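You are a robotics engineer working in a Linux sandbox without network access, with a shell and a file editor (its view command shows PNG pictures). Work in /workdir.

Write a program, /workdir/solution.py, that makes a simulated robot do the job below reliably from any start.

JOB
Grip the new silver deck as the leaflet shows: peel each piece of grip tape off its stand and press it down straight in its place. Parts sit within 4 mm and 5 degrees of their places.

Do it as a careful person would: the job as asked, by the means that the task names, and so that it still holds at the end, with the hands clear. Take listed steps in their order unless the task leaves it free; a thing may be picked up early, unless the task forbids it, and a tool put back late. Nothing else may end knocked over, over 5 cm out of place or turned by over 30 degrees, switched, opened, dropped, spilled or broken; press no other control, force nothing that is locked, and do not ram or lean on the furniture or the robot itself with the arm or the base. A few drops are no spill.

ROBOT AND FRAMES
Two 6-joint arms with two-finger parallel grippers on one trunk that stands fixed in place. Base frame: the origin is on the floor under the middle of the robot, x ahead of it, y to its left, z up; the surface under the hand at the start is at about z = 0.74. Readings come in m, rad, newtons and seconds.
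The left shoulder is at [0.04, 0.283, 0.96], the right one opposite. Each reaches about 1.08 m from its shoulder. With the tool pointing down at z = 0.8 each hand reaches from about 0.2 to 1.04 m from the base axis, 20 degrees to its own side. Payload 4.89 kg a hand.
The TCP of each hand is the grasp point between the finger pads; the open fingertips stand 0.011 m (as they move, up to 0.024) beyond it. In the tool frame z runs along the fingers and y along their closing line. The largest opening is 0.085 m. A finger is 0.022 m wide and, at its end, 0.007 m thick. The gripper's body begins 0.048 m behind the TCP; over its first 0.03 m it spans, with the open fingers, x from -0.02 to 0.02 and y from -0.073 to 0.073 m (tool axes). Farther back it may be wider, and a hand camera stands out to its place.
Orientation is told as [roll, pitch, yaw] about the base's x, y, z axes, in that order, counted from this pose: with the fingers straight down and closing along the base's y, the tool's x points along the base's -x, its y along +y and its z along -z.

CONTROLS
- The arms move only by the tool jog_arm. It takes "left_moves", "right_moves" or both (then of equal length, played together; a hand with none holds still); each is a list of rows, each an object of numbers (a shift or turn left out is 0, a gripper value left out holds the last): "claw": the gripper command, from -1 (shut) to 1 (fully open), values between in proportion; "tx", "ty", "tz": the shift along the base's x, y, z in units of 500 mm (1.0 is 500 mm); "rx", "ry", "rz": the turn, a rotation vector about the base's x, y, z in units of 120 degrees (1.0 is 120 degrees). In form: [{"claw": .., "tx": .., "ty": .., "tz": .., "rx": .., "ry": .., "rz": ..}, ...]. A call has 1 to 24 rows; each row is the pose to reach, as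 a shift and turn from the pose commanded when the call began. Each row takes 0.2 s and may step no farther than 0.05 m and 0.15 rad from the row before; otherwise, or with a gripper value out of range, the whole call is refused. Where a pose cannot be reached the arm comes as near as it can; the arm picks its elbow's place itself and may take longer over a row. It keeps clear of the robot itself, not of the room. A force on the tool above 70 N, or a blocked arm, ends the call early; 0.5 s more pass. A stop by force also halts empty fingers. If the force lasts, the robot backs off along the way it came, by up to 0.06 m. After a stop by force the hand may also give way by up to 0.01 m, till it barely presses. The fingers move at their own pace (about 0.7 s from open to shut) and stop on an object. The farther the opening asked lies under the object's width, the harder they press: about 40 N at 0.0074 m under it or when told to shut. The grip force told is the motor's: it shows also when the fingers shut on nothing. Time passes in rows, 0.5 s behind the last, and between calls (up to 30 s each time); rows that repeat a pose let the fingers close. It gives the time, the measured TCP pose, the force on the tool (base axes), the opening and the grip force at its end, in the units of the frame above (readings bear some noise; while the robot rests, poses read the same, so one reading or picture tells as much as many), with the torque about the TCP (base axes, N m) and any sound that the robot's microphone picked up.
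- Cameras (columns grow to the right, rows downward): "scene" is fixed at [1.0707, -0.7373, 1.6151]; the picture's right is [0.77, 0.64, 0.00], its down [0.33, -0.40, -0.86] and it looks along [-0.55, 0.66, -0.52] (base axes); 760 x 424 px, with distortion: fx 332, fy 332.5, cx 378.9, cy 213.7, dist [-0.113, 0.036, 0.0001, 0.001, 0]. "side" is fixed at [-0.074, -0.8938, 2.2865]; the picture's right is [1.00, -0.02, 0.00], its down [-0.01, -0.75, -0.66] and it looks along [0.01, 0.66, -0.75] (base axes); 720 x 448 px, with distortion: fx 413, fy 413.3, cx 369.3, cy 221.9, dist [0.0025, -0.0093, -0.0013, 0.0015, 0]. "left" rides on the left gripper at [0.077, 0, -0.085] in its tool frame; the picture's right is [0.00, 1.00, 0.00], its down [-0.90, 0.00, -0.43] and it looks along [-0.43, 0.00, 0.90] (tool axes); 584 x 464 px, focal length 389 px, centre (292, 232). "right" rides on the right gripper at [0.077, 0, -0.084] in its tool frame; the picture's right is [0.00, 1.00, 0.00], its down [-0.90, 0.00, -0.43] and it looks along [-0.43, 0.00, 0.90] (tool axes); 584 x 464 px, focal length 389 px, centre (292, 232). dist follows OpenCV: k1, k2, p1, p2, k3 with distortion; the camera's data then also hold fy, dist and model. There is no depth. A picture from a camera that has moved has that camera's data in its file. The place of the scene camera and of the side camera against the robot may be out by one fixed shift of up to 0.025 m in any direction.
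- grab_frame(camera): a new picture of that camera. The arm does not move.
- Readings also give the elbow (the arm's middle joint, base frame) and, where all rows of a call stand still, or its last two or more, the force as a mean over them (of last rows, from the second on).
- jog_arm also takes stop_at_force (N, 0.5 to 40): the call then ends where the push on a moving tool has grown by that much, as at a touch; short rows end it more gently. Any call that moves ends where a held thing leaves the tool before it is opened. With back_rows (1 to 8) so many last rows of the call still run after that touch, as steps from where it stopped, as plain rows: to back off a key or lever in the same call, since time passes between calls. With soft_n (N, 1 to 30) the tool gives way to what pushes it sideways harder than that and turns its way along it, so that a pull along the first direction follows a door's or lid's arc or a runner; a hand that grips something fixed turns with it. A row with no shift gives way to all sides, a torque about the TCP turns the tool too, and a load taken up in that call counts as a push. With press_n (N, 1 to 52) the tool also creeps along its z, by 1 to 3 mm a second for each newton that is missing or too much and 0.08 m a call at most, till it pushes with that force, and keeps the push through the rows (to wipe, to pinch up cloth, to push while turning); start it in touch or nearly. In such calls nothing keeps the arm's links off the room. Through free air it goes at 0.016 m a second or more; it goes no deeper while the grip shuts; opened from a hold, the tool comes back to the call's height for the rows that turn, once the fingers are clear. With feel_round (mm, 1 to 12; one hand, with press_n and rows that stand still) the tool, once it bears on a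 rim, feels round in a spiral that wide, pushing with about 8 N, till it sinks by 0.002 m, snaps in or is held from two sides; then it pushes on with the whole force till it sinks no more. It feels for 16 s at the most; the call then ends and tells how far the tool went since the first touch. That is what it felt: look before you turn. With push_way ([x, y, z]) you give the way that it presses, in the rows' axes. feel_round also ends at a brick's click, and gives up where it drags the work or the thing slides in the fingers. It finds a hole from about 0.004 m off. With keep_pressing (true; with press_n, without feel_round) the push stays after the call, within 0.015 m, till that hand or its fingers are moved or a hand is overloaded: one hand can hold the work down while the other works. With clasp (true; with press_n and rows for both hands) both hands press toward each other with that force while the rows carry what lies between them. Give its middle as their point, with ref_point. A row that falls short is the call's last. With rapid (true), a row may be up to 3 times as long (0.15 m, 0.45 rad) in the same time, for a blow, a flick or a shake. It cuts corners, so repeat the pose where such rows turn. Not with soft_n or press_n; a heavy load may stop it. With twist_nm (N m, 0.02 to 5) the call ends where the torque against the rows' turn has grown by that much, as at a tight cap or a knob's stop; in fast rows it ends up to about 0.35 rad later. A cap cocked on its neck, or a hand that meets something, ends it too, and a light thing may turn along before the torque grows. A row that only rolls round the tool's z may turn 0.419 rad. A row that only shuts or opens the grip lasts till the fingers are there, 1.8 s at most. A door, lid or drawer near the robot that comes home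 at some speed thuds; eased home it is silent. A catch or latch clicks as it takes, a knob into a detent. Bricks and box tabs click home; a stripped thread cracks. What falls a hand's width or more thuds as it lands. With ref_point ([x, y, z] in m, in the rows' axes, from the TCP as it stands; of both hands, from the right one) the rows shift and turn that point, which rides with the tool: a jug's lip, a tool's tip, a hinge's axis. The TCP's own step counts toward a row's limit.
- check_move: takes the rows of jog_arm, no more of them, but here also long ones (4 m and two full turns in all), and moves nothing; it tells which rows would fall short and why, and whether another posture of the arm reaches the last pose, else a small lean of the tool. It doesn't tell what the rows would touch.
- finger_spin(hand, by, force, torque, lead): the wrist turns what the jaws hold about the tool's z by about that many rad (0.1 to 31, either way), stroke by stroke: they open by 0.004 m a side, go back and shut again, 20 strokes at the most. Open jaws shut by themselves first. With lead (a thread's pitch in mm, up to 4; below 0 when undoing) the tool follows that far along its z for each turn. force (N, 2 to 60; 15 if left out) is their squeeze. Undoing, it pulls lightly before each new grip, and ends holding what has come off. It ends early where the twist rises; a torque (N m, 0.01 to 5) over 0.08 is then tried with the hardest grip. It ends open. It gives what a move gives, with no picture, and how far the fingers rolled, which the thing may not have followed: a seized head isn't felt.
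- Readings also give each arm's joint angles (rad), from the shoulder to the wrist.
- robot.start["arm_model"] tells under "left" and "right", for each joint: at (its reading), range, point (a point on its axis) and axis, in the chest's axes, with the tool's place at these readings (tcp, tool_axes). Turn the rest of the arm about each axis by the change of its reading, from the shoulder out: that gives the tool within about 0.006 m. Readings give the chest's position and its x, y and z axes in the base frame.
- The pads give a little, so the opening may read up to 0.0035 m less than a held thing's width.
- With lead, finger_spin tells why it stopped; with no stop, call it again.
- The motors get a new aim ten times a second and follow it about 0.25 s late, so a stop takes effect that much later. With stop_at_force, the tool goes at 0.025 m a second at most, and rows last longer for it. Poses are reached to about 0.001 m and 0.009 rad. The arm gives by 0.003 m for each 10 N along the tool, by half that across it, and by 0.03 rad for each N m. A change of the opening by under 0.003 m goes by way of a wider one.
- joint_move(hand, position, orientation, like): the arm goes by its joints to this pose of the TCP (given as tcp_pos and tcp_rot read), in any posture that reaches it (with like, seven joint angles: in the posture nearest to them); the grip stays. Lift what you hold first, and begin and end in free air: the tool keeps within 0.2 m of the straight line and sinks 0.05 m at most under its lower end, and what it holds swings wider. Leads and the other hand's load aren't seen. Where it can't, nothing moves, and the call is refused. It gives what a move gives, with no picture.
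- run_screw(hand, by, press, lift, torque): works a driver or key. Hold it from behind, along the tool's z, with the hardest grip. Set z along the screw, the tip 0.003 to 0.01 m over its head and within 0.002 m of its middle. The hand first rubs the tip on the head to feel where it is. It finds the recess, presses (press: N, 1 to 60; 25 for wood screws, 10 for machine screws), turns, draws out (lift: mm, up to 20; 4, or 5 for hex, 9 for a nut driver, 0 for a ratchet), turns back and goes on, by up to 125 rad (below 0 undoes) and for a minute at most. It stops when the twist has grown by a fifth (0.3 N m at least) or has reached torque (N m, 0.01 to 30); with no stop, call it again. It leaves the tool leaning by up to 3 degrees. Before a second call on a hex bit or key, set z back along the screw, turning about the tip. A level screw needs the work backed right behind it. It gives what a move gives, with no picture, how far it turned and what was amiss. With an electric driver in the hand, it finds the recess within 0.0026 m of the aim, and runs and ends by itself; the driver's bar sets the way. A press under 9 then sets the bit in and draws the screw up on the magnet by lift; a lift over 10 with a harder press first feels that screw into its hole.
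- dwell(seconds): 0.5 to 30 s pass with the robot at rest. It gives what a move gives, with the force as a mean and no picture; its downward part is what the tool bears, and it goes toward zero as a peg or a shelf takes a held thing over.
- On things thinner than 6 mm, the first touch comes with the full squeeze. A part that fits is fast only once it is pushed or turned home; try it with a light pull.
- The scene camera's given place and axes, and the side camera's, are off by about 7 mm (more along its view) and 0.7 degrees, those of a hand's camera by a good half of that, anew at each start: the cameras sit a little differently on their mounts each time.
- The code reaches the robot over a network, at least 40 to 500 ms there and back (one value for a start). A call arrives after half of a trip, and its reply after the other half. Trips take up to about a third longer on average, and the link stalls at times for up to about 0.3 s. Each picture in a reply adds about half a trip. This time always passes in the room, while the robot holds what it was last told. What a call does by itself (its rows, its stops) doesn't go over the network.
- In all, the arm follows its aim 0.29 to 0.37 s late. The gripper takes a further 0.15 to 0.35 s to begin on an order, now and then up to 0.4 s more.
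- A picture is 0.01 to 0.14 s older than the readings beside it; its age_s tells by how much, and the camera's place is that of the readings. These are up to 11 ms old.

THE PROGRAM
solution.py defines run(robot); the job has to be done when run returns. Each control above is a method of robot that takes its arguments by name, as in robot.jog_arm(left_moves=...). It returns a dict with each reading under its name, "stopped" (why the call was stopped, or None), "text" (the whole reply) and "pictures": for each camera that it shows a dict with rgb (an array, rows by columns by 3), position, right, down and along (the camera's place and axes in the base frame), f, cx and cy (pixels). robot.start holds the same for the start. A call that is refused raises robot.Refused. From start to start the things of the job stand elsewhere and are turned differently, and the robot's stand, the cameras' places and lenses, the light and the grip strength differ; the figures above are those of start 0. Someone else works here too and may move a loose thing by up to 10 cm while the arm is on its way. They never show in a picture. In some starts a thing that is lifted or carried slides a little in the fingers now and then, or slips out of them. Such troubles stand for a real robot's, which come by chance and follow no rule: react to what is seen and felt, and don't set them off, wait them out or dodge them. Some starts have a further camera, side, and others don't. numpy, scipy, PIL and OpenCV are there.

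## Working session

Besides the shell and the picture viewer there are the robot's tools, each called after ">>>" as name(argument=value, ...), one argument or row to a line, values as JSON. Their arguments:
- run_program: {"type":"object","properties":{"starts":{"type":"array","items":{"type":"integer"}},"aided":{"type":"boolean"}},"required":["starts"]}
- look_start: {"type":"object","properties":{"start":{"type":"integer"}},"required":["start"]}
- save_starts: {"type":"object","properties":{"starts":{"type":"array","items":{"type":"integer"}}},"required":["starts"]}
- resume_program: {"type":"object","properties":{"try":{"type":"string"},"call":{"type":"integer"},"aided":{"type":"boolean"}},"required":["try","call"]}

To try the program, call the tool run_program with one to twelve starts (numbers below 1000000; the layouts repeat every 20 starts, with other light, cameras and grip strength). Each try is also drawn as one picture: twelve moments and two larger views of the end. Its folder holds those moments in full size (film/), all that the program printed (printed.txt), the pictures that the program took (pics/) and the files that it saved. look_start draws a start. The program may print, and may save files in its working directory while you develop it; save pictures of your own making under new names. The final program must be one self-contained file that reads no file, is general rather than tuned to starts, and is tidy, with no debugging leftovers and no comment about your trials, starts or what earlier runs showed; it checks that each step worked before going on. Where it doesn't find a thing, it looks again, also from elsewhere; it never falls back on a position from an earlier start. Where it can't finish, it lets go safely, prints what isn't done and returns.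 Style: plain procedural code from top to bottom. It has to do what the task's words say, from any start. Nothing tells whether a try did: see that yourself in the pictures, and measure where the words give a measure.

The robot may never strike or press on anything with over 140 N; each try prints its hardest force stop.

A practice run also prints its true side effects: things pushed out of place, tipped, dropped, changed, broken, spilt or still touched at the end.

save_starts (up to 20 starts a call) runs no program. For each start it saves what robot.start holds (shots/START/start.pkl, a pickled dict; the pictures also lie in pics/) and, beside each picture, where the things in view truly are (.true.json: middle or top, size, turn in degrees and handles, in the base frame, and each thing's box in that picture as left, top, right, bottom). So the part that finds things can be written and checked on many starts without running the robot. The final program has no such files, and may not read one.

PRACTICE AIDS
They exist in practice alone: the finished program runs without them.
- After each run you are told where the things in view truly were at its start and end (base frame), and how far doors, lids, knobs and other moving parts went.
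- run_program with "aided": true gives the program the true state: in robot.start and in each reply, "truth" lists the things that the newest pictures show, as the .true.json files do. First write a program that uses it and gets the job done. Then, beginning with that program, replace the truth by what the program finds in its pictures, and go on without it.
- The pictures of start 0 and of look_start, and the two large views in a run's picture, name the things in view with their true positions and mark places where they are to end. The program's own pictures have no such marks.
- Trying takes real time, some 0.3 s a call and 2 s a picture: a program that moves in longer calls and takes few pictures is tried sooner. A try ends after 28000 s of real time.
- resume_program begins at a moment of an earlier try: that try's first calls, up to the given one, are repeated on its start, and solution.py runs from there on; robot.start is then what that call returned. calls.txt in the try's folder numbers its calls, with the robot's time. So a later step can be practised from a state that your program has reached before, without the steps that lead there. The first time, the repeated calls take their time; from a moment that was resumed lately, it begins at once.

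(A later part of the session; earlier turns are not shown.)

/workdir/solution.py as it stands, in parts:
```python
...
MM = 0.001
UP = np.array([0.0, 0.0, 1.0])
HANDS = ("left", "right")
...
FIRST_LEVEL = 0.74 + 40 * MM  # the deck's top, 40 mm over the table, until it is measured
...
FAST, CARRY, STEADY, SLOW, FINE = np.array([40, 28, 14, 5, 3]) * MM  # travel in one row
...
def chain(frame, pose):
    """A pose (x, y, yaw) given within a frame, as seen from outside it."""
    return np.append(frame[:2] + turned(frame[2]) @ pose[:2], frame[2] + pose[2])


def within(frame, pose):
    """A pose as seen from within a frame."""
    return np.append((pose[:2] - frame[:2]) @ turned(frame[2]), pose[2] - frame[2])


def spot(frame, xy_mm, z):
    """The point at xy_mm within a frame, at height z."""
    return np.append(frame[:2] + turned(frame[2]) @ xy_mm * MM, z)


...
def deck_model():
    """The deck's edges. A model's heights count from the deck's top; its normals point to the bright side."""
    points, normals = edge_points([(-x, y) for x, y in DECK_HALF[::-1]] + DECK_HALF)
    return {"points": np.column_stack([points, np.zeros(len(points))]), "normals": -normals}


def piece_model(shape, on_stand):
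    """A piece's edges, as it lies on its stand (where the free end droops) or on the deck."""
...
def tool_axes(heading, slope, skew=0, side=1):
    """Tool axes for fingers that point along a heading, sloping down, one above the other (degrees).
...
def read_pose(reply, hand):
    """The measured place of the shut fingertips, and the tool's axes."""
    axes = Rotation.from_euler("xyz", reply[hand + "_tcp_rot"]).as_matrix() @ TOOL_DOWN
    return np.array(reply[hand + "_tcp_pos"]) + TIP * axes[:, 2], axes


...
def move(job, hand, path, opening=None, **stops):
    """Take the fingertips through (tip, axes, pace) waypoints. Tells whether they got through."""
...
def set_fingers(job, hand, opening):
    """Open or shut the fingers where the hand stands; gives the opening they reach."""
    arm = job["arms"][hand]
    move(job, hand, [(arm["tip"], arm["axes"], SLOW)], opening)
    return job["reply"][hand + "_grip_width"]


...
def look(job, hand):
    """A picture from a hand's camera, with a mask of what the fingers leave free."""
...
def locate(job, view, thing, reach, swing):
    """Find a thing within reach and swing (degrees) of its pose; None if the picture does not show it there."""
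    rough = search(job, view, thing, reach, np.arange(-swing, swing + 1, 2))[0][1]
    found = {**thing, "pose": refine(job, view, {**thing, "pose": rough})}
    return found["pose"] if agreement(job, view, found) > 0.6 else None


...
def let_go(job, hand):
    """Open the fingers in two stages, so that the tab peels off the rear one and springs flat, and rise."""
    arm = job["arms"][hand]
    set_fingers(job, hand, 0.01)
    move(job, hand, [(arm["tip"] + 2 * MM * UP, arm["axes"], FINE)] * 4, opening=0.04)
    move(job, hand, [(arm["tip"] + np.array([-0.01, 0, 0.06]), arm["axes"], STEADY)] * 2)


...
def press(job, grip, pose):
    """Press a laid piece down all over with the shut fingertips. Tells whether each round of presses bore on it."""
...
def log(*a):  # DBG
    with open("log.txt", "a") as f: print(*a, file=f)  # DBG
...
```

View /workdir/tmp/x.png

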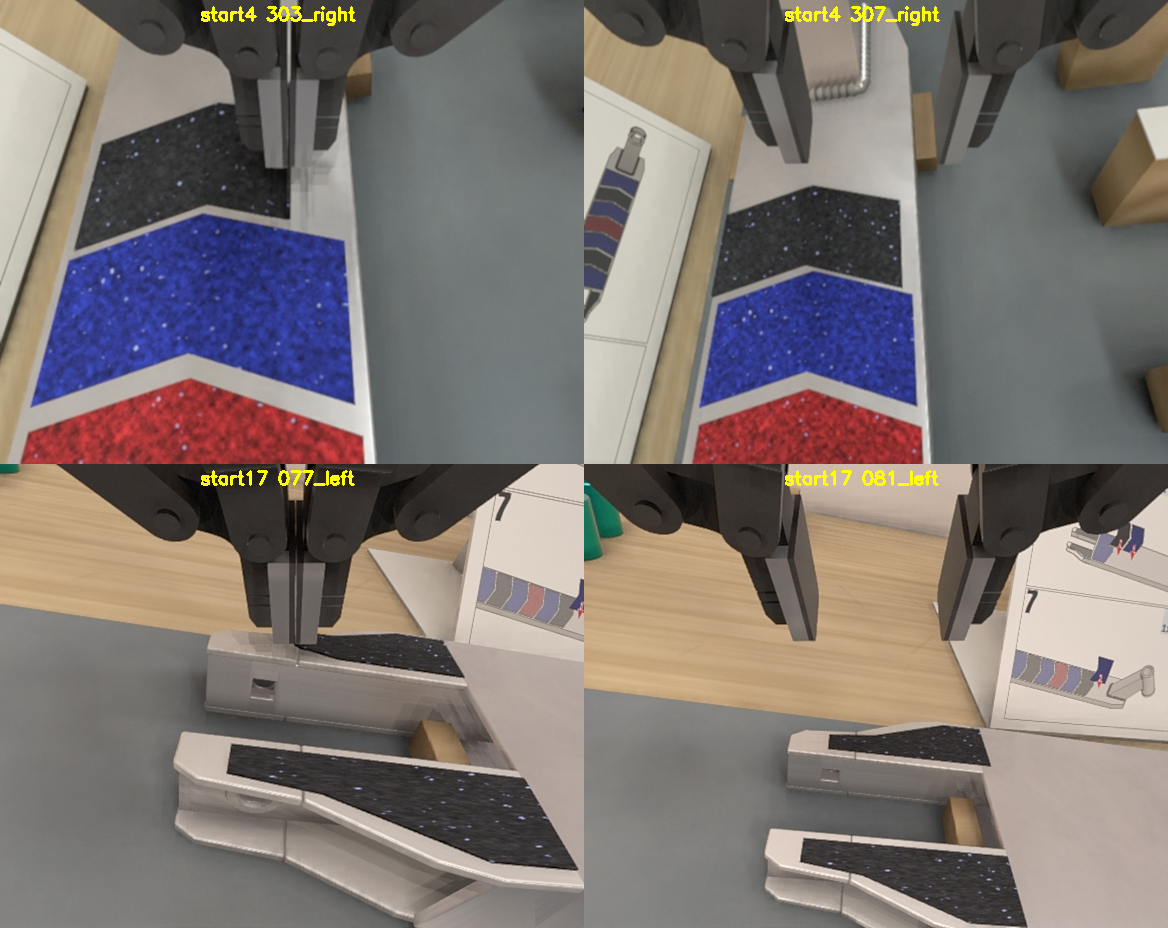

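```bash
cd /workdir && cat dev/expA.py; echo ------; cat dev/expR.py; sed -n '55,80p' runs/021_start17/calls.txt | tr '\n' ';'; grep -B12 -A3 "released \[-2.9" runs/021_start15/log.txt | grep -v "  press " | cut -c1-160
```

```text
def crop(view, label):
    im = np.clip(255 * (view["rgb"][::-1, ::-1, ::-1] / 255.) ** 0.6 * 1.05, 0, 255).astype(np.uint8)
    im = cv2.resize(np.ascontiguousarray(im[120:330, 210:470]), None, fx=1.5, fy=1.5, interpolation=cv2.INTER_CUBIC)
    cv2.putText(im, label, (5, 305), 0, 0.55, (0, 0, 255), 2)
    return im

def run(robot):
    job = {"robot": robot, "reply": robot.start, "arms": {hand: dict(zip(("tip", "axes"), read_pose(robot.start, hand))) for hand in HANDS},
           "mounts": {hand: np.zeros(6) for hand in HANDS}, "level": FIRST_LEVEL, "deck": deck_model(), "pieces": []}
    variant = {0.5653: 0, 0.6835: 1, 0.53: 2, 0.6648: 3, 0.5463: 0, 0.5154: 1, 0.6425: 2, 0.5502: 4}[round(robot.start["left_tcp_pos"][0], 4)]
    log("variant", variant)
    survey(job)
    base = [(47.4, 68, 45), (44.3, 56.5, 45), (34.4, 49.5, 45), (25.8, 39.6, 47), (20.9, 29.7, 50), (18.1, 19.8, 54), (16.7, 15, 56), (15.7, 12, 57)]
    for k, (colour, shape, place_mm) in enumerate(STEPS[:2]):
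        deck, place = job["deck"], np.append(place_mm, 0) * MM
        hand, piece = fetch(job, colour, shape, place)
        carry(job, hand, piece, place)
        goal = chain(deck["pose"], place)
        model = {**piece_model(shape, on_stand=False), "pose": goal}
        flat = part_of(model, from_tab(shape, model["points"]) > 48)
        ims = []
        arm = job["arms"][hand]
        def snap(tag, thing=flat):
            view = look(job, hand); pose = locate(job, view, thing, 16 * MM, 14)
            e = None if pose is None else within(goal, pose) * U
            log(tag, e, job["reply"][hand + "_grip_width"], job["reply"][hand + "_force"], (read_pose(job["reply"], hand)[0] - arm["tip"]) * 1000)
            ims.append(crop(view, tag + " " + ("" if e is None else str(e.round(1)))))
        def go(*w, pace=3 * MM):
            move(job, hand, [waypoint(job, shape, goal, *x, pace) for x in w])
        def shift(d):
            move(job, hand, [(arm["tip"] + d, arm["axes"], 2 * MM)])
        back = np.array([0, 1.0, 0])
        go(base[0], pace=STEADY)
        if variant == 3:
            go((60, 75, 45), (60, 75, 85)); snap("hang")
            for w in (4, 8, 20, 40):
                set_fingers(job, hand, w * MM); snap("open%d" % w)
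        else:
            go(*base[1:5]); snap("h30"); go(base[5]); snap("h20"); go(*base[6:]); snap("h12")
            normal = -arm["axes"][:, 1]
            if variant == 0:
                set_fingers(job, hand, 0.008); snap("open8")
                for j in range(6):
                    shift(back * 4 * MM); snap("back%d" % (4 * j + 4))
            elif variant == 1:
                for w in (6, 12, 18, 24):
                    set_fingers(job, hand, w * MM); snap("open%d" % w); shift(normal * 3 * MM)
                for j in range(4):
                    shift(back * 5 * MM); snap("back%d" % (5 * j + 5))
            elif variant == 2:
                go((15.6, 10.5, 65)); snap("65"); go((15.5, 9, 75), (15.6, 8.5, 80)); snap("80")
                for w in (4, 8, 16, 24, 32, 44):
                    set_fingers(job, hand, w * MM); snap("open%d" % w)
            elif variant == 4:
                set_fingers(job, hand, 0.005); snap("open5")
                d = -arm["axes"][:, 2]
                for j in range(6):
                    shift(d * 3 * MM); snap("out%d" % (3 * j + 3))
                shift(back * 0.015); snap("back")
        move(job, hand, [(arm["tip"] + 0.05 * UP, arm["axes"], STEADY)]); snap("up", model)
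        while len(ims) % 4: ims.append(ims[0] * 0)
        cv2.imwrite("seq%d.png" % k, np.vstack([np.hstack(ims[i:i + 4]) for i in range(0, len(ims), 4)]))
------

import re
def short_rows(job, hand, poses):
    arm = job["arms"][hand]; rows = []
    for tip, axes in poses:
        shift = (tip - arm["tip"] - TIP * (axes[:, 2] - arm["axes"][:, 2])) / 0.5
        values = np.append(shift, turn_between(arm["axes"], axes) / np.radians(120))
        rows.append(dict(zip(("tx", "ty", "tz", "rx", "ry", "rz"), values.tolist())))
    try: text = job["robot"].check_move(**{hand + "_moves": rows})["text"]
    except job["robot"].Refused as e: log("REF", e); return "R" * len(poses), ""
    m = re.search(r"fall short: row ([\d, ]+)", text)
    bad = [int(x) for x in m.group(1).split(",")] if m else []
    return "".join("x" if k + 1 in bad else "." for k in range(len(poses))), ("B" if "body" in text else "J" + re.search(r"joint (\d)", text).group(1) if "joint" in text else "?" if bad else "")

def run(robot):
    job = {"robot": robot, "reply": robot.start, "arms": {hand: dict(zip(("tip", "axes"), read_pose(robot.start, hand))) for hand in HANDS}, "level": 0.78}
    for hand in HANDS: park(job, hand)
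    log("PICK rows: above, behind25, pinch25, behind35, pinch35, lift50")
    for hand, ys in (("right", (-.5, -.4, -.3, -.2, -.1, 0, .1)), ("left", (-.2, -.1, 0, .1, .2, .3))):
        for y in ys:
            out = []
            for side in (1, -1):
                for skew in (-25, -12, 0, 12, 25):
                    tip = np.array([0.533, y, 0.815]); P = [(tip + [-0.047, 0, 0.1], tool_axes(0, 40, skew, side))]
                    for s in (25, 35):
                        A = tool_axes(0, s, skew, side); P += [(tip - 0.03 * A[:, 2], A), (tip, A)]
                    P += [(tip + [0.023, 0, 0.11], tool_axes(0, 50, skew, side))]
                    a, b = short_rows(job, hand, P); out.append("%s%-2s" % (a, b))
            log(hand, y, " ".join(out[:5]), "|", " ".join(out[5:]))
    log("LAY rows: hover, slopes 56 62 68 74 80 86")
    for x in (0.87, 0.92):
        for hand, ys in (("right", (-.25, -.15, -.05, 0.02, .1)), ("left", (-.1, -.02, .05, .15, .25))):
            for y in ys:
                out = []
                for side in (1, -1):
                    for skew in (-25, -12, 0, 12, 25):
                        P = [(np.array([x + 0.05, y, 0.905]), tool_axes(0, 45, skew, side))] + [(np.array([x, y, 0.787]), tool_axes(0, s, skew, side)) for s in (56, 62, 68, 74, 80, 86)]
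                        a, b = short_rows(job, hand, P); out.append("%s%-2s" % (a, b))
                log(x, hand, y, " ".join(out[:5]), "|", " ".join(out[5:]), [round(stretch(hand, np.array([x, y, 0.787]), tool_axes(0, s)), 3) for s in (56, 62, 68, 74, 80, 86)])
    log("STRIP rows: hover, slopes 56 .. 86; skews 15 25 35")
    for x, y in ((.73, .16), (.73, .36), (.93, .16), (.93, .36), (.98, .16), (.98, .26), (.98, .36)):
        log(x, y, [short_rows(job, "left", [(np.array([x, y - 0.03, 0.905]), tool_axes(-90, 45, skew, -1))] + [(np.array([x, y, 0.787]), tool_axes(-90, s, skew, -1)) for s in (56, 62, 68, 74, 80, 86)]) for skew in (15, 25, 35)])
55 154.3 s grab_frame;56 157.7 s jog_arm;57 158.0 s grab_frame;58 164.0 s jog_arm;59 166.2 s jog_arm;60 166.4 s grab_frame;61 168.7 s jog_arm;62 170.4 s jog_arm;63 172.6 s jog_arm;64 172.9 s grab_frame;65 176.9 s jog_arm;66 179.0 s jog_arm;67 181.2 s jog_arm;68 186.9 s jog_arm;69 192.7 s jog_arm;70 197.3 s jog_arm;71 199.3 s jog_arm;72 199.7 s grab_frame;73 205.3 s jog_arm;74 205.6 s check_move;75 209.9 s jog_arm;76 212.2 s jog_arm;77 212.5 s grab_frame;78 215.0 s jog_arm;79 217.2 s jog_arm;80 219.0 s jog_arm;
```

```bash
cd /workdir && cp solution.py dev/sol_021.py && cat > dev/expB.py <<'EOF'

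def crop(view, label):
    im = np.clip(255 * (view["rgb"][::-1, ::-1, ::-1] / 255.) ** 0.6 * 1.05, 0, 255).astype(np.uint8)
    im = cv2.resize(np.ascontiguousarray(im[120:300, 190:490]), None, fx=1.7, fy=1.7, interpolation=cv2.INTER_CUBIC)
    cv2.putText(im, label, (5, 295), 0, 0.55, (0, 0, 255), 2)
    return im

def run(robot):
    job = {"robot": robot, "reply": robot.start, "arms": {hand: dict(zip(("tip", "axes"), read_pose(robot.start, hand))) for hand in HANDS},
           "mounts": {hand: np.zeros(6) for hand in HANDS}, "level": FIRST_LEVEL}
    hand = "left"; arm = job["arms"][hand]; ims = []
    def snap(tag):
        r = job["reply"]
        log(tag, r[hand + "_grip_width"], r[hand + "_force"], read_pose(r, hand)[0] * 1000)
        ims.append(crop(look(job, hand), tag))
    snap("held")
    set_fingers(job, hand, 0.01); snap("10")
    move(job, hand, [(arm["tip"] + 2 * MM * UP, arm["axes"], FINE)] * 4, opening=0.04); snap("40")
    for k in range(3):
        move(job, hand, [(arm["tip"] + np.array([0, 0, 0.005]), arm["axes"], STEADY)] * 2); snap("up")
    while len(ims) % 3: ims.append(ims[0] * 0)
    cv2.imwrite("seq.png", np.vstack([np.hstack(ims[i:i + 3]) for i in range(0, len(ims), 3)]))
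EOF
cat dev/sol_021.py dev/expB.py > solution.py
```

```text
(no output)
```

>>> resume_program(
  try="021_start17",
  call=60,
)

```text
start 17: the program ran to its end; ended at 175 s after 11 calls; force stops 0; side effects: none; picture: runs/022_start17/film.png
truly, at the start (base frame, m): black grip tape strip middle [0.722, 0.267, 0.812], turned -90.0 degrees; black grip tape strip middle [0.72, 0.172, 0.812], turned -90.0 degrees; blue grip tape heel piece middle [0.721, -0.212, 0.811], turned -90.0 degrees; black grip tape chevron middle [0.721, 0.072, 0.811], turned -90.0 degrees; blue grip tape chevron middle [0.721, -0.398, 0.811], turned -90.0 degrees; red grip tape chevron middle [0.721, -0.116, 0.811], turned -90.0 degrees; blue grip tape chevron middle [0.721, -0.492, 0.811], turned -90.0 degrees; black grip tape chevron middle [0.721, -0.304, 0.811], turned -90.0 degrees; blue grip tape toe piece middle [0.721, -0.021, 0.811], turned -90.0 degrees; grip tape kit board middle [0.816, -0.12, 0.776], turned -90.0 degrees
truly, at the end (base frame, m): black grip tape strip middle [0.869, 0.131, 0.78], turned -90.0 degrees; black grip tape strip middle [0.932, 0.132, 0.781], turned -90.0 degrees; blue grip tape heel piece middle [0.721, -0.212, 0.811], turned -90.0 degrees; black grip tape chevron middle [0.721, 0.072, 0.811], turned -90.0 degrees; blue grip tape chevron middle [0.721, -0.398, 0.811], turned -90.0 degrees; red grip tape chevron middle [0.721, -0.116, 0.811], turned -90.0 degrees; blue grip tape chevron middle [0.721, -0.492, 0.811], turned -90.0 degrees; black grip tape chevron middle [0.721, -0.304, 0.811], turned -90.0 degrees; blue grip tape toe piece middle [0.721, -0.022, 0.811], turned -90.0 degrees; paste pot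 middle [0.976, 0.415, 0.761], turned -100.0 degrees; lube dropper middle [1.076, 0.41, 0.779], turned 90.0 degrees; grip tape kit board middle [0.816, -0.12, 0.776], turned -90.0 degrees; grip tape leaflet middle [1.104, -0.145, 0.873], turned -86.0 degrees; new silver scooter deck middle [0.901, -0.141, 0.856], turned -90.0 degrees; teal stunt peg middle [1.166, 0.41, 0.765], turned 90.0 degrees; teal stunt peg middle [1.226, 0.42, 0.765], turned 90.0 degrees
```

```bash
cd /workdir; cat runs/022_start17/log.txt; cp dev/sol_021.py solution.py
```

```text
held 0.0008 [0.7, 1.5, 0.0] [928.29 154.71 789.96]
10 0.01 [-0.7, 0.6, -0.4] [928.03 155.02 789.58]
40 0.0401 [-0.4, -0.3, -0.1] [928.13 155.22 790.68]
up 0.0401 [0.7, 0.5, -0.2] [928.13 155.12 795.68]
up 0.0401 [0.4, 0.5, -1.0] [927.93 155.12 800.88]
up 0.0401 [0.9, -0.1, 0.5] [927.33 154.32 806.08]
```

View /workdir/runs/022_start17/seq.png

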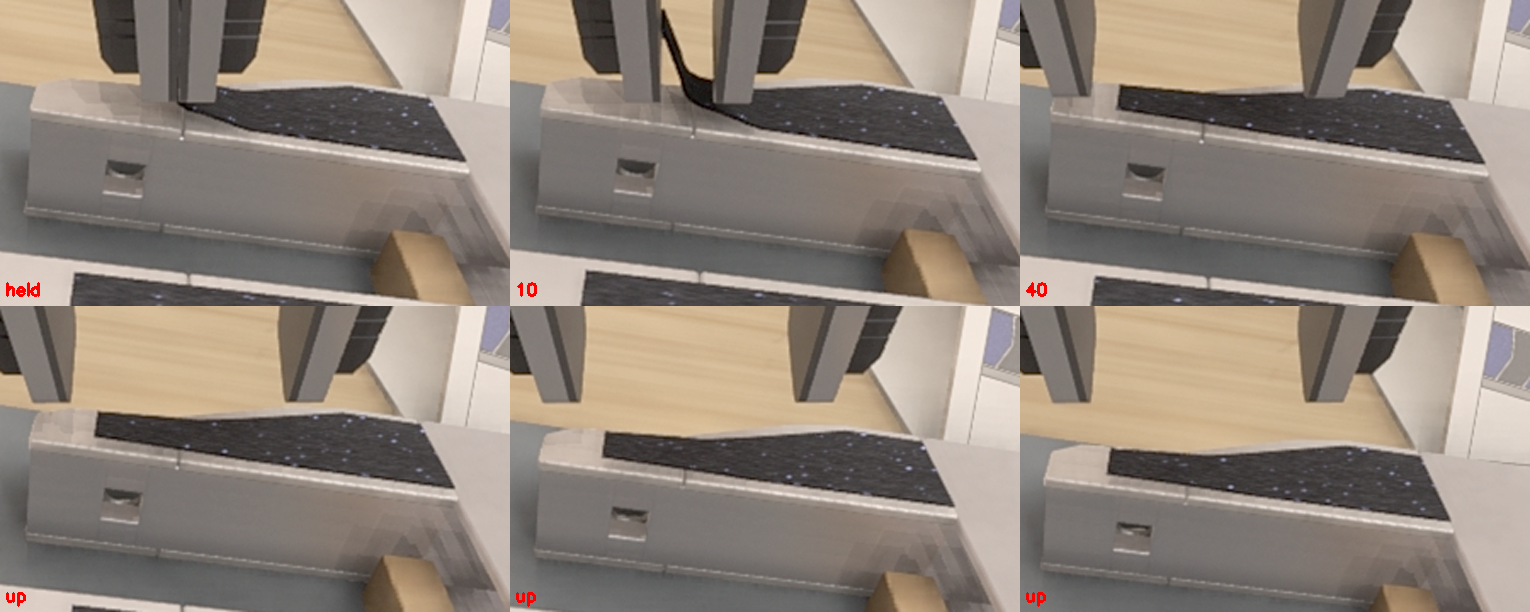

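```bash
cd /workdir && cat > dev/expC.py <<'EOF'

def run(robot):
    import time
    job = {"robot": robot, "reply": robot.start, "arms": {hand: dict(zip(("tip", "axes"), read_pose(robot.start, hand))) for hand in HANDS},
           "mounts": {hand: np.zeros(6) for hand in HANDS}, "level": FIRST_LEVEL}
    hand = "left"
    time.sleep(0.6)
    print(robot.start["clock"], robot.start["left_force"], robot.start["left_tcp_pos"])
    let_go(job, hand)
    print(job["reply"]["clock"])
    look(job, hand)
EOF
cat dev/sol_021.py dev/expC.py > solution.py
```

```text
(no output)
```

>>> resume_program(
  try="021_start17",
  call=60,
)

```text
start 17: the program ran to its end; ended at 171 s after 4 calls; force stops 0; side effects: none; picture: runs/023_start17/film.png
truly, at the start (base frame, m): black grip tape strip middle [0.722, 0.267, 0.812], turned -90.0 degrees; black grip tape strip middle [0.72, 0.172, 0.812], turned -90.0 degrees; blue grip tape heel piece middle [0.721, -0.212, 0.811], turned -90.0 degrees; black grip tape chevron middle [0.721, 0.072, 0.811], turned -90.0 degrees; blue grip tape chevron middle [0.721, -0.398, 0.811], turned -90.0 degrees; red grip tape chevron middle [0.721, -0.116, 0.811], turned -90.0 degrees; blue grip tape chevron middle [0.721, -0.492, 0.811], turned -90.0 degrees; black grip tape chevron middle [0.721, -0.304, 0.811], turned -90.0 degrees; blue grip tape toe piece middle [0.721, -0.021, 0.811], turned -90.0 degrees; grip tape kit board middle [0.816, -0.12, 0.776], turned -90.0 degrees
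truly, at the end (base frame, m): black grip tape strip middle [0.869, 0.131, 0.78], turned -90.0 degrees; black grip tape strip middle [0.932, 0.132, 0.781], turned -90.0 degrees; blue grip tape heel piece middle [0.721, -0.212, 0.811], turned -90.0 degrees; black grip tape chevron middle [0.721, 0.072, 0.811], turned -90.0 degrees; blue grip tape chevron middle [0.721, -0.398, 0.811], turned -90.0 degrees; red grip tape chevron middle [0.721, -0.116, 0.811], turned -90.0 degrees; blue grip tape chevron middle [0.721, -0.492, 0.811], turned -90.0 degrees; black grip tape chevron middle [0.721, -0.304, 0.811], turned -90.0 degrees; blue grip tape toe piece middle [0.721, -0.022, 0.811], turned -90.0 degrees; paste pot middle [0.976, 0.415, 0.761], turned -100.0 degrees; lube dropper middle [1.076, 0.41, 0.779], turned 90.0 degrees; grip tape kit board middle [0.816, -0.12, 0.776], turned -90.0 degrees; grip tape leaflet middle [1.104, -0.145, 0.873], turned -86.0 degrees; new silver scooter deck middle [0.901, -0.141, 0.856], turned -90.0 degrees; teal stunt peg middle [1.166, 0.41, 0.765], turned 90.0 degrees; white axle bolt pack middle [0.796, 0.55, 0.751], turned -86.0 degrees
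164.2 [0.1, 0.6, 0.0] [0.9184, 0.1586, 0.8116]
170.9
```

```bash
cd /workdir; cp dev/sol_021.py solution.py; cat runs/023_start17/calls.txt | tail -8
```

```text
57 158.0 s grab_frame
58 164.0 s jog_arm
59 166.2 s jog_arm
60 164.2 s grab_frame
61 167.0 s jog_arm
62 168.8 s jog_arm
63 170.9 s jog_arm
64 171.2 s grab_frame
```

```bash
cd /workdir && for s in 0 2 6; do grep -v "SHARES\|pick\|shut\|peeled\|hover" runs/019_start$s/log.txt | cut -c1-120; done; ls runs/018_start2 runs/020_start4; cat runs/018_start2/log.txt | cut -c1-140 | head -60
```

```text
variant 0
h30 [ 0.43 -1.08  0.07] 0.0007 [-1.0, 0.1, 0.5] [-0.11 -0.42 -0.05]
h20 [ 1.09  0.47 -4.71] 0.0007 [-1.5, -0.5, -0.7] [-0.14 -0.05  0.07]
h12 [-2.04  0.68 -0.81] 0.0007 [0.6, 0.4, -0.4] [-0.39 -0.16 -0.38]
open8 [-2.11  1.98 -5.08] 0.0079 [-0.6, 0.8, -0.4] [ 0.15  0.11 -0.31]
back4 [-1.82  1.92 -5.09] 0.0079 [0.1, 0.2, -0.2] [-0.15 -0.03 -0.08]
back8 [-1.7   1.85 -5.26] 0.0079 [0.5, 0.8, -1.0] [ 0.55 -0.33 -0.28]
back12 [-2.01  1.98 -5.1 ] 0.0079 [-0.3, 0.5, -0.4] [ 0.05  0.17 -0.38]
back16 [-1.7   1.92 -5.06] 0.0079 [-1.2, -0.5, -0.3] [-0.45 -0.03 -0.18]
back20 [-2.14  2.41 -4.82] 0.0079 [-0.2, -0.5, 1.3] [ 0.05  0.57 -0.38]
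back24 [-2.02  2.18 -5.  ] 0.0079 [-0.7, 1.1, -0.3] [ 0.25 -0.63 -0.18]
up [-2.02  2.23 -3.95] 0.0079 [0.2, -0.6, 0.7] [ 0.05 -0.61  0.11]
h30 [-1.1  -0.31  0.01] 0.0008 [-0.5, -0.3, -0.1] [0.03 0.02 0.38]
h20 [ 3.4  -1.06 -5.8 ] 0.0008 [2.2, -0.5, -0.2] [-0.13 -0.08 -0.01]
h12 [ 0.61 -0.92 -0.38] 0.0008 [0.2, -0.3, -0.7] [-0.05 -0.27  0.54]
open8 [-0.2  -0.77  0.41] 0.0079 [0.1, -0.8, -0.8] [-0.15 -0.07 -0.16]
back4 [ 5.06 -0.84 -9.54] 0.0079 [0.4, 0.1, 0.2] [ 0.25  0.13 -0.26]
back8 [ 4.62 -1.04 -8.19] 0.0079 [0.0, -0.7, -1.0] [-0.25 -0.07 -0.26]
back12 [ 1.12 -0.5  -1.93] 0.0079 [0.2, -0.4, 0.1] [ 0.35 -0.17 -0.06]
back16 [ 0.55 -0.64 -0.77] 0.0079 [-0.9, -0.6, 0.2] [-0.25 -0.47  0.14]
back20 [ 0.47 -0.65 -0.91] 0.0079 [0.0, 0.0, 0.4] [ 0.35 -0.17  0.14]
back24 [ 0.82 -0.87 -1.02] 0.0079 [0.1, 0.2, 0.2] [-0.05  0.03  0.14]
up [-0.82 -0.62  1.5 ] 0.0079 [0.2, 0.1, 0.1] [-0.35 -0.27 -0.36]
variant 2
h30 [ 1.81 -0.92 -0.25] 0.0006 [0.1, -0.5, 0.4] [ 0.19 -0.59 -0.7 ]
h20 [ 8.08 -1.41 -9.05] 0.0006 [-1.2, 0.1, 0.2] [ 0.85 -0.84  0.19]
h12 [ 2.5   0.15 -2.3 ] 0.0006 [2.2, 1.8, 0.1] [ 1.08 -0.27 -0.22]
65 [ 0.25 -0.91 -1.81] 0.001 [0.5, 1.1, 2.0] [ 0.35 -0.73 -0.19]
80 [-1.5  -0.42  0.7 ] 0.001 [-0.1, 0.0, 2.6] [ 0.06 -0.16  0.73]
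open4 [-1.38 -0.29  0.75] 0.001 [-0.4, 2.3, 1.4] [-0.05  0.12 -0.11]
open8 [-1.67 -0.46  0.82] 0.0081 [0.5, -0.2, 0.5] [-0.13 -0.55 -0.87]
open16 [-1.74 -0.4   0.77] 0.0161 [-0.3, -0.4, -0.2] [-0.13 -0.55 -0.77]
open24 [-1.72 -0.4   0.7 ] 0.0244 [0.3, 0.4, 0.1] [-0.13 -0.55 -0.87]
open32 [-1.77 -0.46  0.91] 0.0324 [0.2, 0.2, -0.6] [-0.13 -0.55 -0.77]
open44 [-1.89 -0.48  1.05] 0.044 [0.6, 0.0, 0.3] [-0.13 -0.55 -0.77]
up [-1.4  -0.11  0.59] 0.044 [-0.6, -0.1, 0.1] [-0.23 -0.35  0.13]
h30 [ 0.31 -0.27  0.49] 0.0008 [1.1, -0.8, 0.2] [ 0.9  -0.96  0.07]
h20 [-0.01 -0.39 -1.91] 0.0008 [1.0, -0.9, -0.2] [-0.49 -0.07 -0.55]
h12 [-1.42  0.13 -0.1 ] 0.0008 [0.7, 0.7, 1.0] [-0.17  0.46 -0.01]
65 [-1.44  0.3   0.48] 0.0008 [-0.7, -0.1, -0.6] [0.06 0.58 0.39]
80 [-1.44  0.56  0.52] 0.0008 [-1.7, 3.7, 0.1] [-0.09  0.31  1.25]
open4 [-1.11  0.26  0.31] 0.0008 [-0.7, 1.2, 0.3] [-0.18  0.32  0.75]
open8 [-1.4   0.53  0.44] 0.0081 [-0.3, -0.6, -0.2] [-0.32 -0.78  0.73]
open16 [-1.44  0.57  0.43] 0.0159 [-0.4, 0.6, -0.8] [-0.32 -0.68  0.83]
open24 [-1.57  0.6   0.53] 0.0243 [-0.4, 0.3, 0.9] [-0.32 -0.68  0.83]
open32 [-1.57  0.54  0.57] 0.0319 [-0.5, -0.8, 0.7] [-0.32 -0.68  0.83]
open44 [-1.56  0.53  0.44] 0.044 [0.4, -0.3, 0.9] [-0.32 -0.68  0.83]
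up [-0.93  0.51  0.33] 0.044 [-0.6, 0.3, -0.8] [ 0.22 -0.08 -0.45]
variant 2
h30 [ 0.97 -1.21 -0.35] 0.0008 [0.4, 0.1, -0.3] [-0.66 -0.29 -0.31]
h20 [ 1.12 -1.03 -1.66] 0.0008 [-0.4, -0.6, 0.3] [-0.1  -0.06  0.17]
h12 [ 1.51 -1.36 -1.55] 0.0008 [-0.4, 0.4, -0.1] [-0.17 -0.32  0.35]
65 [-0.18 -1.02 -1.38] 0.0008 [0.8, 0.3, 0.8] [ 0.03  0.1  -0.37]
80 [ 0.03 -0.89 -1.18] 0.0008 [0.7, -1.2, 0.1] [-0.18 -0.31  0.03]
open4 [ 0.02 -0.93 -0.94] 0.0008 [-0.1, -0.1, -0.9] [-0.18 -0.31 -0.07]
open8 [ 0.07 -0.93 -1.01] 0.0081 [0.0, -0.7, -0.2] [-0.18 -0.31 -0.07]
open16 [ 0.06 -0.93 -0.99] 0.0162 [0.3, 0.9, -0.1] [-0.18 -0.31  0.03]
open24 [-0.04 -0.94 -0.81] 0.0239 [0.3, -0.4, 0.3] [-0.18 -0.31  0.03]
open32 [-0.99 -0.71  0.54] 0.0318 [0.3, -0.7, 0.3] [-0.18 -0.31 -0.07]
open44 [-1.13 -0.72  0.77] 0.0437 [-0.5, 0.7, -0.6] [-0.18 -0.31 -0.07]
up [-0.68 -0.96  0.28] 0.0437 [0.0, 0.5, 0.7] [-0.08 -0.27 -0.28]
h30 [ 1.55 -1.21  1.51] 0.001 [0.6, -0.6, -0.4] [-0.3   0.25  0.31]
h20 [ 1.73 -1.13 -1.79] 0.001 [-0.3, 0.6, -0.8] [ 0.22 -0.33 -0.24]
h12 [ 2.04 -1.65 -1.61] 0.001 [0.6, -0.1, -0.2] [ 0.33 -0.62  0.08]
65 [-0.48 -1.45  0.27] 0.001 [-1.6, 0.9, 0.3] [-0.26 -0.04 -0.41]
80 [ 0.57 -1.4  -0.62] 0.001 [-0.4, -2.1, 0.1] [ 0.09 -0.07  0.42]
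open4 [ 0.36 -1.42 -0.49] 0.001 [-0.2, 0.0, -0.3] [ 0.15 -0.03  0.39]
open8 [ 0.57 -1.45 -0.66] 0.0079 [0.7, -0.3, -0.6] [ 0.05 -0.03  0.39]
open16 [ 0.49 -1.48 -0.65] 0.0159 [0.4, -0.1, 0.0] [ 0.15 -0.03  0.39]
open24 [ 0.4  -1.49 -0.6 ] 0.0235 [-0.4, 0.1, 0.2] [0.15 0.07 0.49]
open32 [ 0.09 -1.53 -1.36] 0.032 [0.2, -0.7, -0.1] [ 0.15 -0.03  0.39]
open44 [ 0.03 -1.51 -1.36] 0.0441 [0.0, -0.3, 0.2] [ 0.15 -0.03  0.39]
up [ 0.32 -0.99 -0.01] 0.0441 [1.0, 0.3, 0.7] [-0.31 -0.26 -0.28]
runs/018_start2:
calls.txt
film
film.png
log.txt
pics
printed.txt
solution.py

runs/020_start4:
calls.txt
film
film.png
log.txt
pics
printed.txt
solution.py
0.05 mean [-0.02 -0.03 -0.03  0.    0.    0.  ] sd [0.06 0.27 0.06 0.   0.   0.  ] dif [0.05 0.28 0.07]
0.2 mean [-0.2  -0.13  0.02  0.    0.    0.  ] sd [0.32 0.39 0.15 0.   0.   0.  ] dif [0.23 0.29 0.09]
0.5 mean [ 0.77 -0.61 -0.32  0.    0.    0.  ] sd [0.55 0.4  0.18 0.   0.   0.  ] dif [0.32 0.37 0.12]
1 mean [ 0.1  -0.08  0.12  0.    0.    0.  ] sd [0.52 0.42 0.4  0.   0.   0.  ] dif [0.32 0.45 0.28]
2 mean [ 0.14  0.03 -0.04  0.    0.    0.  ] sd [0.41 0.53 0.12 0.   0.   0.  ] dif [0.31 0.27 0.13]
5 mean [-0.15 -0.55 -0.46  0.    0.    0.  ] sd [0.67 0.51 0.45 0.   0.   0.  ] dif [0.45 0.5  0.33]
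10 mean [ 0.42 -0.27 -0.16 -0.03  0.    0.  ] sd [0.68 0.59 0.52 0.05 0.   0.  ] dif [0.53 0.42 0.67]
20 mean [-0.1  -0.04 -0.36  0.    0.    0.  ] sd [1.52 0.87 1.23 0.11 0.   0.  ] dif [0.72 0.63 0.9 ]
40 mean [ 0.54 -1.01 -0.13 -0.02  0.    0.  ] sd [1.38 1.5  1.77 0.14 0.   0.  ] dif [1.07 1.14 1.07]
40x4 mean [-0.36 -0.97 -0.16 -0.    0.    0.  ] sd [1.46 1.34 1.36 0.22 0.   0.  ] dif [1.38 1.04 1.42]
40x4+1 mean [-0.28 -0.48 -0.32 -0.01  0.    0.  ] sd [0.83 1.33 0.69 0.11 0.   0.  ] dif [0.81 1.33 0.83]
40x4+0.2 mean [-0.78 -0.23 -0.21  0.    0.    0.  ] sd [1.22 1.02 0.85 0.11 0.   0.  ] dif [1.41 0.96 0.66]
5x20 mean [-0.   -0.34  0.    0.    0.    0.  ] sd [0.64 0.36 0.35 0.   0.   0.  ] dif [0.65 0.4  0.31]
40 then 0.3 call mean [-0.31 -0.59 -0.35  0.    0.    0.  ] sd [0.89 0.87 1.54 0.   0.   0.  ] dif [0.69 0.51 1.27]
{'stopped': None, 'text': 'every row is in reach', 'every row is in reach': '', 'pictures': {}}
{'stopped': None, 'text': 'right hand would fall short: row 2, 3 (row 2: joint 3 at its end (1 is at the shoulder); short by 0.235 m and 0.0
```

```bash
cd /workdir && cat runs/020_start4/log.txt | cut -c1-140 | tail -60; tail -50 runs/020_start4/solution.py
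```

```text
PICK rows: above, behind25, pinch25, behind35, pinch35, lift50
right -0.5 .xx...B  xxxxxxB  xxxxxxB  .xxxx.B  ......   | .xx...B  xxxxx.B  xxxxxxB  .xxxx.B  .x....J6
right -0.4 ......   xxxxx.B  xxxxxxB  xxxxxxB  .xxxx.B  | ......   xxxx..B  xxxxxxB  xxxxxxB  .xxxx.B 
right -0.3 ......   ......   .x....B  xxxxxxB  xxxxxxB  | ......   ......   .x....B  xxxxx.B  xxxxxxB 
right -0.2 ......   ......   ......   ......   .x....B  | ......   ......   ......   ......   .x....B 
right -0.1 ......   ......   ......   ......   ......   | ......   ......   ......   ......   ......  
right 0 ......   ......   ......   ......   ......   | ......   ......   ......   ......   ......  
right 0.1 ......   ......   ......   ......   ......   | ......   ......   ......   ......   ......  
left -0.2 ......   ......   ......   ......   ......   | ......   ......   ......   ......   ......  
left -0.1 ......   ......   ......   ......   ......   | ......   ......   ......   ......   ......  
left 0 ......   ......   ......   ......   ......   | ......   ......   ......   ......   ......  
left 0.1 ......   ......   ......   ......   ......   | ......   ......   ......   ......   ......  
left 0.2 .x....B  ......   ......   ......   ......   | .x....B  ......   ......   ......   ......  
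left 0.3 xxxxxxB  xxxxx.B  .x....B  ......   ......   | xxxxxxB  xxxxx.B  .x....B  ......   ......  
LAY rows: hover, slopes 56 62 68 74 80 86
0.87 right -0.25 .......   .......   .......   .......   .......   | .......   .......   .......   .......   .......   [np.float64(0.744), n
0.87 right -0.15 .......   .......   .......   .......   .......   | .......   .......   .......   .......   .......   [np.float64(0.778), n
0.87 right -0.05 .......   .......   .......   .......   .......   | .......   .......   .......   .......   .......   [np.float64(0.825), n
0.87 right 0.02 .....xxJ3 .......   .......   .......   .......   | .....xxJ3 .......   .......   .......   .......   [np.float64(0.865), np
0.87 right 0.1 xxxxxxxJ3 ....xxxJ3 ......xJ3 .......   .......   | xxxxxxxJ3 ....xxxJ3 ......xJ3 .......   .......   [np.float64(0.916), np.
0.87 left -0.1 .......   .......   ......xJ3 ....xxxJ3 xxxxxxxJ3 | .......   .......   ......xJ3 ....xxxJ3 xxxxxxxJ3 [np.float64(0.916), np.
0.87 left -0.02 .......   .......   .......   .......   .....xxJ3 | .......   .......   .......   .......   .....xxJ3 [np.float64(0.865), np
0.87 left 0.05 .......   .......   .......   .......   .......   | .......   .......   .......   .......   .......   [np.float64(0.825), np.
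0.87 left 0.15 .......   .......   .......   .......   .......   | .......   .......   .......   .......   .......   [np.float64(0.778), np.
0.87 left 0.25 .......   .......   .......   .......   .......   | .......   .......   .......   .......   .......   [np.float64(0.744), np.
0.92 right -0.25 .......   .......   .......   .......   .......   | .......   .......   .......   .......   .......   [np.float64(0.797), n
0.92 right -0.15 .......   .......   .......   .......   .......   | .......   .......   .......   .......   .......   [np.float64(0.829), n
0.92 right -0.05 .....xxJ3 ......xJ3 .......   .......   .......   | .....xxJ3 ......xJ3 .......   .......   .......   [np.float64(0.873), n
0.92 right 0.02 x..xxxxJ3 .....xxJ3 ......xJ3 .......   .......   | x..xxxxJ3 .....xxJ3 ......xJ3 .......   .......   [np.float64(0.911), np
0.92 right 0.1 xxxxxxxJ3 xxxxxxxJ3 ....xxxJ3 .....xxJ3 ......xJ3 | xxxxxxxJ3 xxxxxxxJ3 ....xxxJ3 .....xxJ3 ......xJ3 [np.float64(0.959), np.
0.92 left -0.1 ......xJ3 .....xxJ3 ....xxxJ3 xxxxxxxJ3 xxxxxxxJ3 | ......xJ3 .....xxJ3 ....xxxJ3 xxxxxxxJ3 xxxxxxxJ3 [np.float64(0.959), np.
0.92 left -0.02 .......   .......   ......xJ3 .....xxJ3 x..xxxxJ3 | .......   .......   ......xJ3 .....xxJ3 x..xxxxJ3 [np.float64(0.911), np
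0.92 left 0.05 .......   .......   .......   ......xJ3 .....xxJ3 | .......   .......   .......   ......xJ3 .....xxJ3 [np.float64(0.873), np.
0.92 left 0.15 .......   .......   .......   .......   .......   | .......   .......   .......   .......   .......   [np.float64(0.829), np.
0.92 left 0.25 .......   .......   .......   .......   .......   | .......   .......   .......   .......   .......   [np.float64(0.797), np.
STRIP rows: hover, slopes 56 .. 86; skews 15 25 35
0.73 0.16 [('.......', ''), ('.......', ''), ('.......', '')]
0.73 0.36 [('.......', ''), ('.......', ''), ('.......', '')]
0.93 0.16 [('.......', ''), ('.......', ''), ('.......', '')]
0.93 0.36 [('.......', ''), ('.......', ''), ('.......', '')]
0.98 0.16 [('.......', ''), ('.......', ''), ('.......', '')]
0.98 0.26 [('.......', ''), ('.......', ''), ('.......', '')]
0.98 0.36 [('.......', ''), ('.......', ''), ('.......', '')]
        while steps:
            shift, turn = do_step(job, *steps[0])
            colour, shape, _ = steps.pop(0)
            print(f"The {colour} {shape} is pressed down {shift:.1f} mm and {turn:.1f} degrees from its place.")
    except (Trouble, robot.Refused) as trouble:
        print(f"Stopped: {trouble}. Not done:", ", ".join(f"{colour} {shape}" for colour, shape, _ in steps))
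    for hand in HANDS:
        park(job, hand)

import re
def short_rows(job, hand, poses):
    arm = job["arms"][hand]; rows = []
    for tip, axes in poses:
        shift = (tip - arm["tip"] - TIP * (axes[:, 2] - arm["axes"][:, 2])) / 0.5
        values = np.append(shift, turn_between(arm["axes"], axes) / np.radians(120))
        rows.append(dict(zip(("tx", "ty", "tz", "rx", "ry", "rz"), values.tolist())))
    try: text = job["robot"].check_move(**{hand + "_moves": rows})["text"]
    except job["robot"].Refused as e: log("REF", e); return "R" * len(poses), ""
    m = re.search(r"fall short: row ([\d, ]+)", text)
    bad = [int(x) for x in m.group(1).split(",")] if m else []
    return "".join("x" if k + 1 in bad else "." for k in range(len(poses))), ("B" if "body" in text else "J" + re.search(r"joint (\d)", text).group(1) if "joint" in text else "?" if bad else "")

def run(robot):
    job = {"robot": robot, "reply": robot.start, "arms": {hand: dict(zip(("tip", "axes"), read_pose(robot.start, hand))) for hand in HANDS}, "level": 0.78}
    for hand in HANDS: park(job, hand)
    log("PICK rows: above, behind25, pinch25, behind35, pinch35, lift50")
    for hand, ys in (("right", (-.5, -.4, -.3, -.2, -.1, 0, .1)), ("left", (-.2, -.1, 0, .1, .2, .3))):
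        for y in ys:
            out = []
            for side in (1, -1):
                for skew in (-25, -12, 0, 12, 25):
                    tip = np.array([0.533, y, 0.815]); P = [(tip + [-0.047, 0, 0.1], tool_axes(0, 40, skew, side))]
                    for s in (25, 35):
                        A = tool_axes(0, s, skew, side); P += [(tip - 0.03 * A[:, 2], A), (tip, A)]
                    P += [(tip + [0.023, 0, 0.11], tool_axes(0, 50, skew, side))]
                    a, b = short_rows(job, hand, P); out.append("%s%-2s" % (a, b))
            log(hand, y, " ".join(out[:5]), "|", " ".join(out[5:]))
    log("LAY rows: hover, slopes 56 62 68 74 80 86")
    for x in (0.87, 0.92):
        for hand, ys in (("right", (-.25, -.15, -.05, 0.02, .1)), ("left", (-.1, -.02, .05, .15, .25))):
            for y in ys:
                out = []
                for side in (1, -1):
                    for skew in (-25, -12, 0, 12, 25):
                        P = [(np.array([x + 0.05, y, 0.905]), tool_axes(0, 45, skew, side))] + [(np.array([x, y, 0.787]), tool_axes(0, s, skew, side)) for s in (56, 62, 68, 74, 80, 86)]
                        a, b = short_rows(job, hand, P); out.append("%s%-2s" % (a, b))
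                log(x, hand, y, " ".join(out[:5]), "|", " ".join(out[5:]), [round(stretch(hand, np.array([x, y, 0.787]), tool_axes(0, s)), 3) for s in (56, 62, 68, 74, 80, 86)])
    log("STRIP rows: hover, slopes 56 .. 86; skews 15 25 35")
    for x, y in ((.73, .16), (.73, .36), (.93, .16), (.93, .36), (.98, .16), (.98, .26), (.98, .36)):
        log(x, y, [short_rows(job, "left", [(np.array([x, y - 0.03, 0.905]), tool_axes(-90, 45, skew, -1))] + [(np.array([x, y, 0.787]), tool_axes(-90, s, skew, -1)) for s in (56, 62, 68, 74, 80, 86)]) for skew in (15, 25, 35)])
```

```bash
cd /workdir && cat > dev/expD.py <<'EOF'

def run(robot):
    job = {"robot": robot, "reply": robot.start, "arms": {hand: dict(zip(("tip", "axes"), read_pose(robot.start, hand))) for hand in HANDS},
           "mounts": {"left": np.array([1.8, -2.47, 2.22, -0.27, -0.43, 0.35]) / ([1000] * 3 + [57.3] * 3)}, "level": 0.77972, "deck": deck_model()}
    job["deck"]["pose"] = np.array([901.09, 91.4, -0.14]) / U
    hand = "left"; arm = job["arms"][hand]
    goal = chain(job["deck"]["pose"], np.array([35, 40, 0]) * MM)
    laid = {**piece_model("far strip", False), "pose": goal}
    let_go(job, hand)
    axes = tool_axes(0, 90, 0, -1)
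    def measure(tag):
        p = spot(goal, (0, 25), job["level"] + 0.06)
        move(job, hand, [(p, axes, STEADY)] * 3, opening=0)
        pose = locate(job, look(job, hand), laid, 20 * MM, 14)
        log(tag, None if pose is None else within(goal, pose) * U)
        return pose
    def drag(pose, depth, d):
        p = spot(pose, (0, -22), job["level"] + MM)
        move(job, hand, [(p + 6 * MM * UP, axes, STEADY)] * 2 + [(p - depth * MM * UP, axes, 2 * MM)] * 4)
        log("   down", depth, job["reply"][hand + "_force"], (read_pose(job["reply"], hand)[0] - p) * 1000)
        for k in range(1, 4):
            q = p - depth * MM * UP + np.array([0, d * k / 3, 0]) * MM
            move(job, hand, [(q, axes, 1 * MM)] * 4)
            log("   drag", d * k / 3, job["reply"][hand + "_force"], (read_pose(job["reply"], hand)[0] - p) * 1000)
        move(job, hand, [(q + (depth + 6) * MM * UP, axes, SLOW)])
        return measure("after")
    pose = measure("first")
    pose = drag(pose, 1, 6)
    pose = drag(pose, 3, -6)
    pose = drag(pose, 6, 6)
    press(job, {"hand": hand, "side": -1, "piece": laid}, pose)
    pose = measure("pressed")
    pose = drag(pose, 1, -6)
    pose = drag(pose, 3, 6)
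    pose = drag(pose, 6, -6)
EOF
cat dev/sol_021.py dev/expD.py > solution.py
```

```text
(no output)
```

>>> resume_program(
  try="021_start17",
  call=60,
)

```text
start 17: the program ran to its end; ended at 306 s after 57 calls; force stops 0; side effects: none; picture: runs/024_start17/film.png
truly, at the start (base frame, m): black grip tape strip middle [0.722, 0.267, 0.812], turned -90.0 degrees; black grip tape strip middle [0.72, 0.172, 0.812], turned -90.0 degrees; blue grip tape heel piece middle [0.721, -0.212, 0.811], turned -90.0 degrees; black grip tape chevron middle [0.721, 0.072, 0.811], turned -90.0 degrees; blue grip tape chevron middle [0.721, -0.398, 0.811], turned -90.0 degrees; red grip tape chevron middle [0.721, -0.116, 0.811], turned -90.0 degrees; blue grip tape chevron middle [0.721, -0.492, 0.811], turned -90.0 degrees; black grip tape chevron middle [0.721, -0.304, 0.811], turned -90.0 degrees; blue grip tape toe piece middle [0.721, -0.021, 0.811], turned -90.0 degrees; grip tape kit board middle [0.816, -0.12, 0.776], turned -90.0 degrees
truly, at the end (base frame, m): black grip tape strip middle [0.87, 0.132, 0.78], turned -90.0 degrees; black grip tape strip middle [0.933, 0.132, 0.78], turned -90.0 degrees; blue grip tape heel piece middle [0.721, -0.212, 0.811], turned -90.0 degrees; black grip tape chevron middle [0.721, 0.072, 0.811], turned -90.0 degrees; blue grip tape chevron middle [0.721, -0.398, 0.811], turned -90.0 degrees; red grip tape chevron middle [0.721, -0.116, 0.811], turned -90.0 degrees; blue grip tape chevron middle [0.721, -0.492, 0.811], turned -90.0 degrees; black grip tape chevron middle [0.721, -0.304, 0.811], turned -90.0 degrees; blue grip tape toe piece middle [0.721, -0.021, 0.811], turned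 -90.0 degrees; paste pot middle [0.976, 0.415, 0.761], turned -100.0 degrees; lube dropper middle [1.076, 0.41, 0.779], turned 90.0 degrees; grip tape kit board middle [0.816, -0.12, 0.776], turned -90.0 degrees; grip tape leaflet middle [1.104, -0.145, 0.873], turned -86.0 degrees; teal stunt peg middle [1.166, 0.41, 0.765], turned 90.0 degrees; new silver scooter deck middle [0.901, -0.14, 0.856], turned -90.0 degrees; teal stunt peg middle [1.226, 0.42, 0.765], turned 90.0 degrees
```

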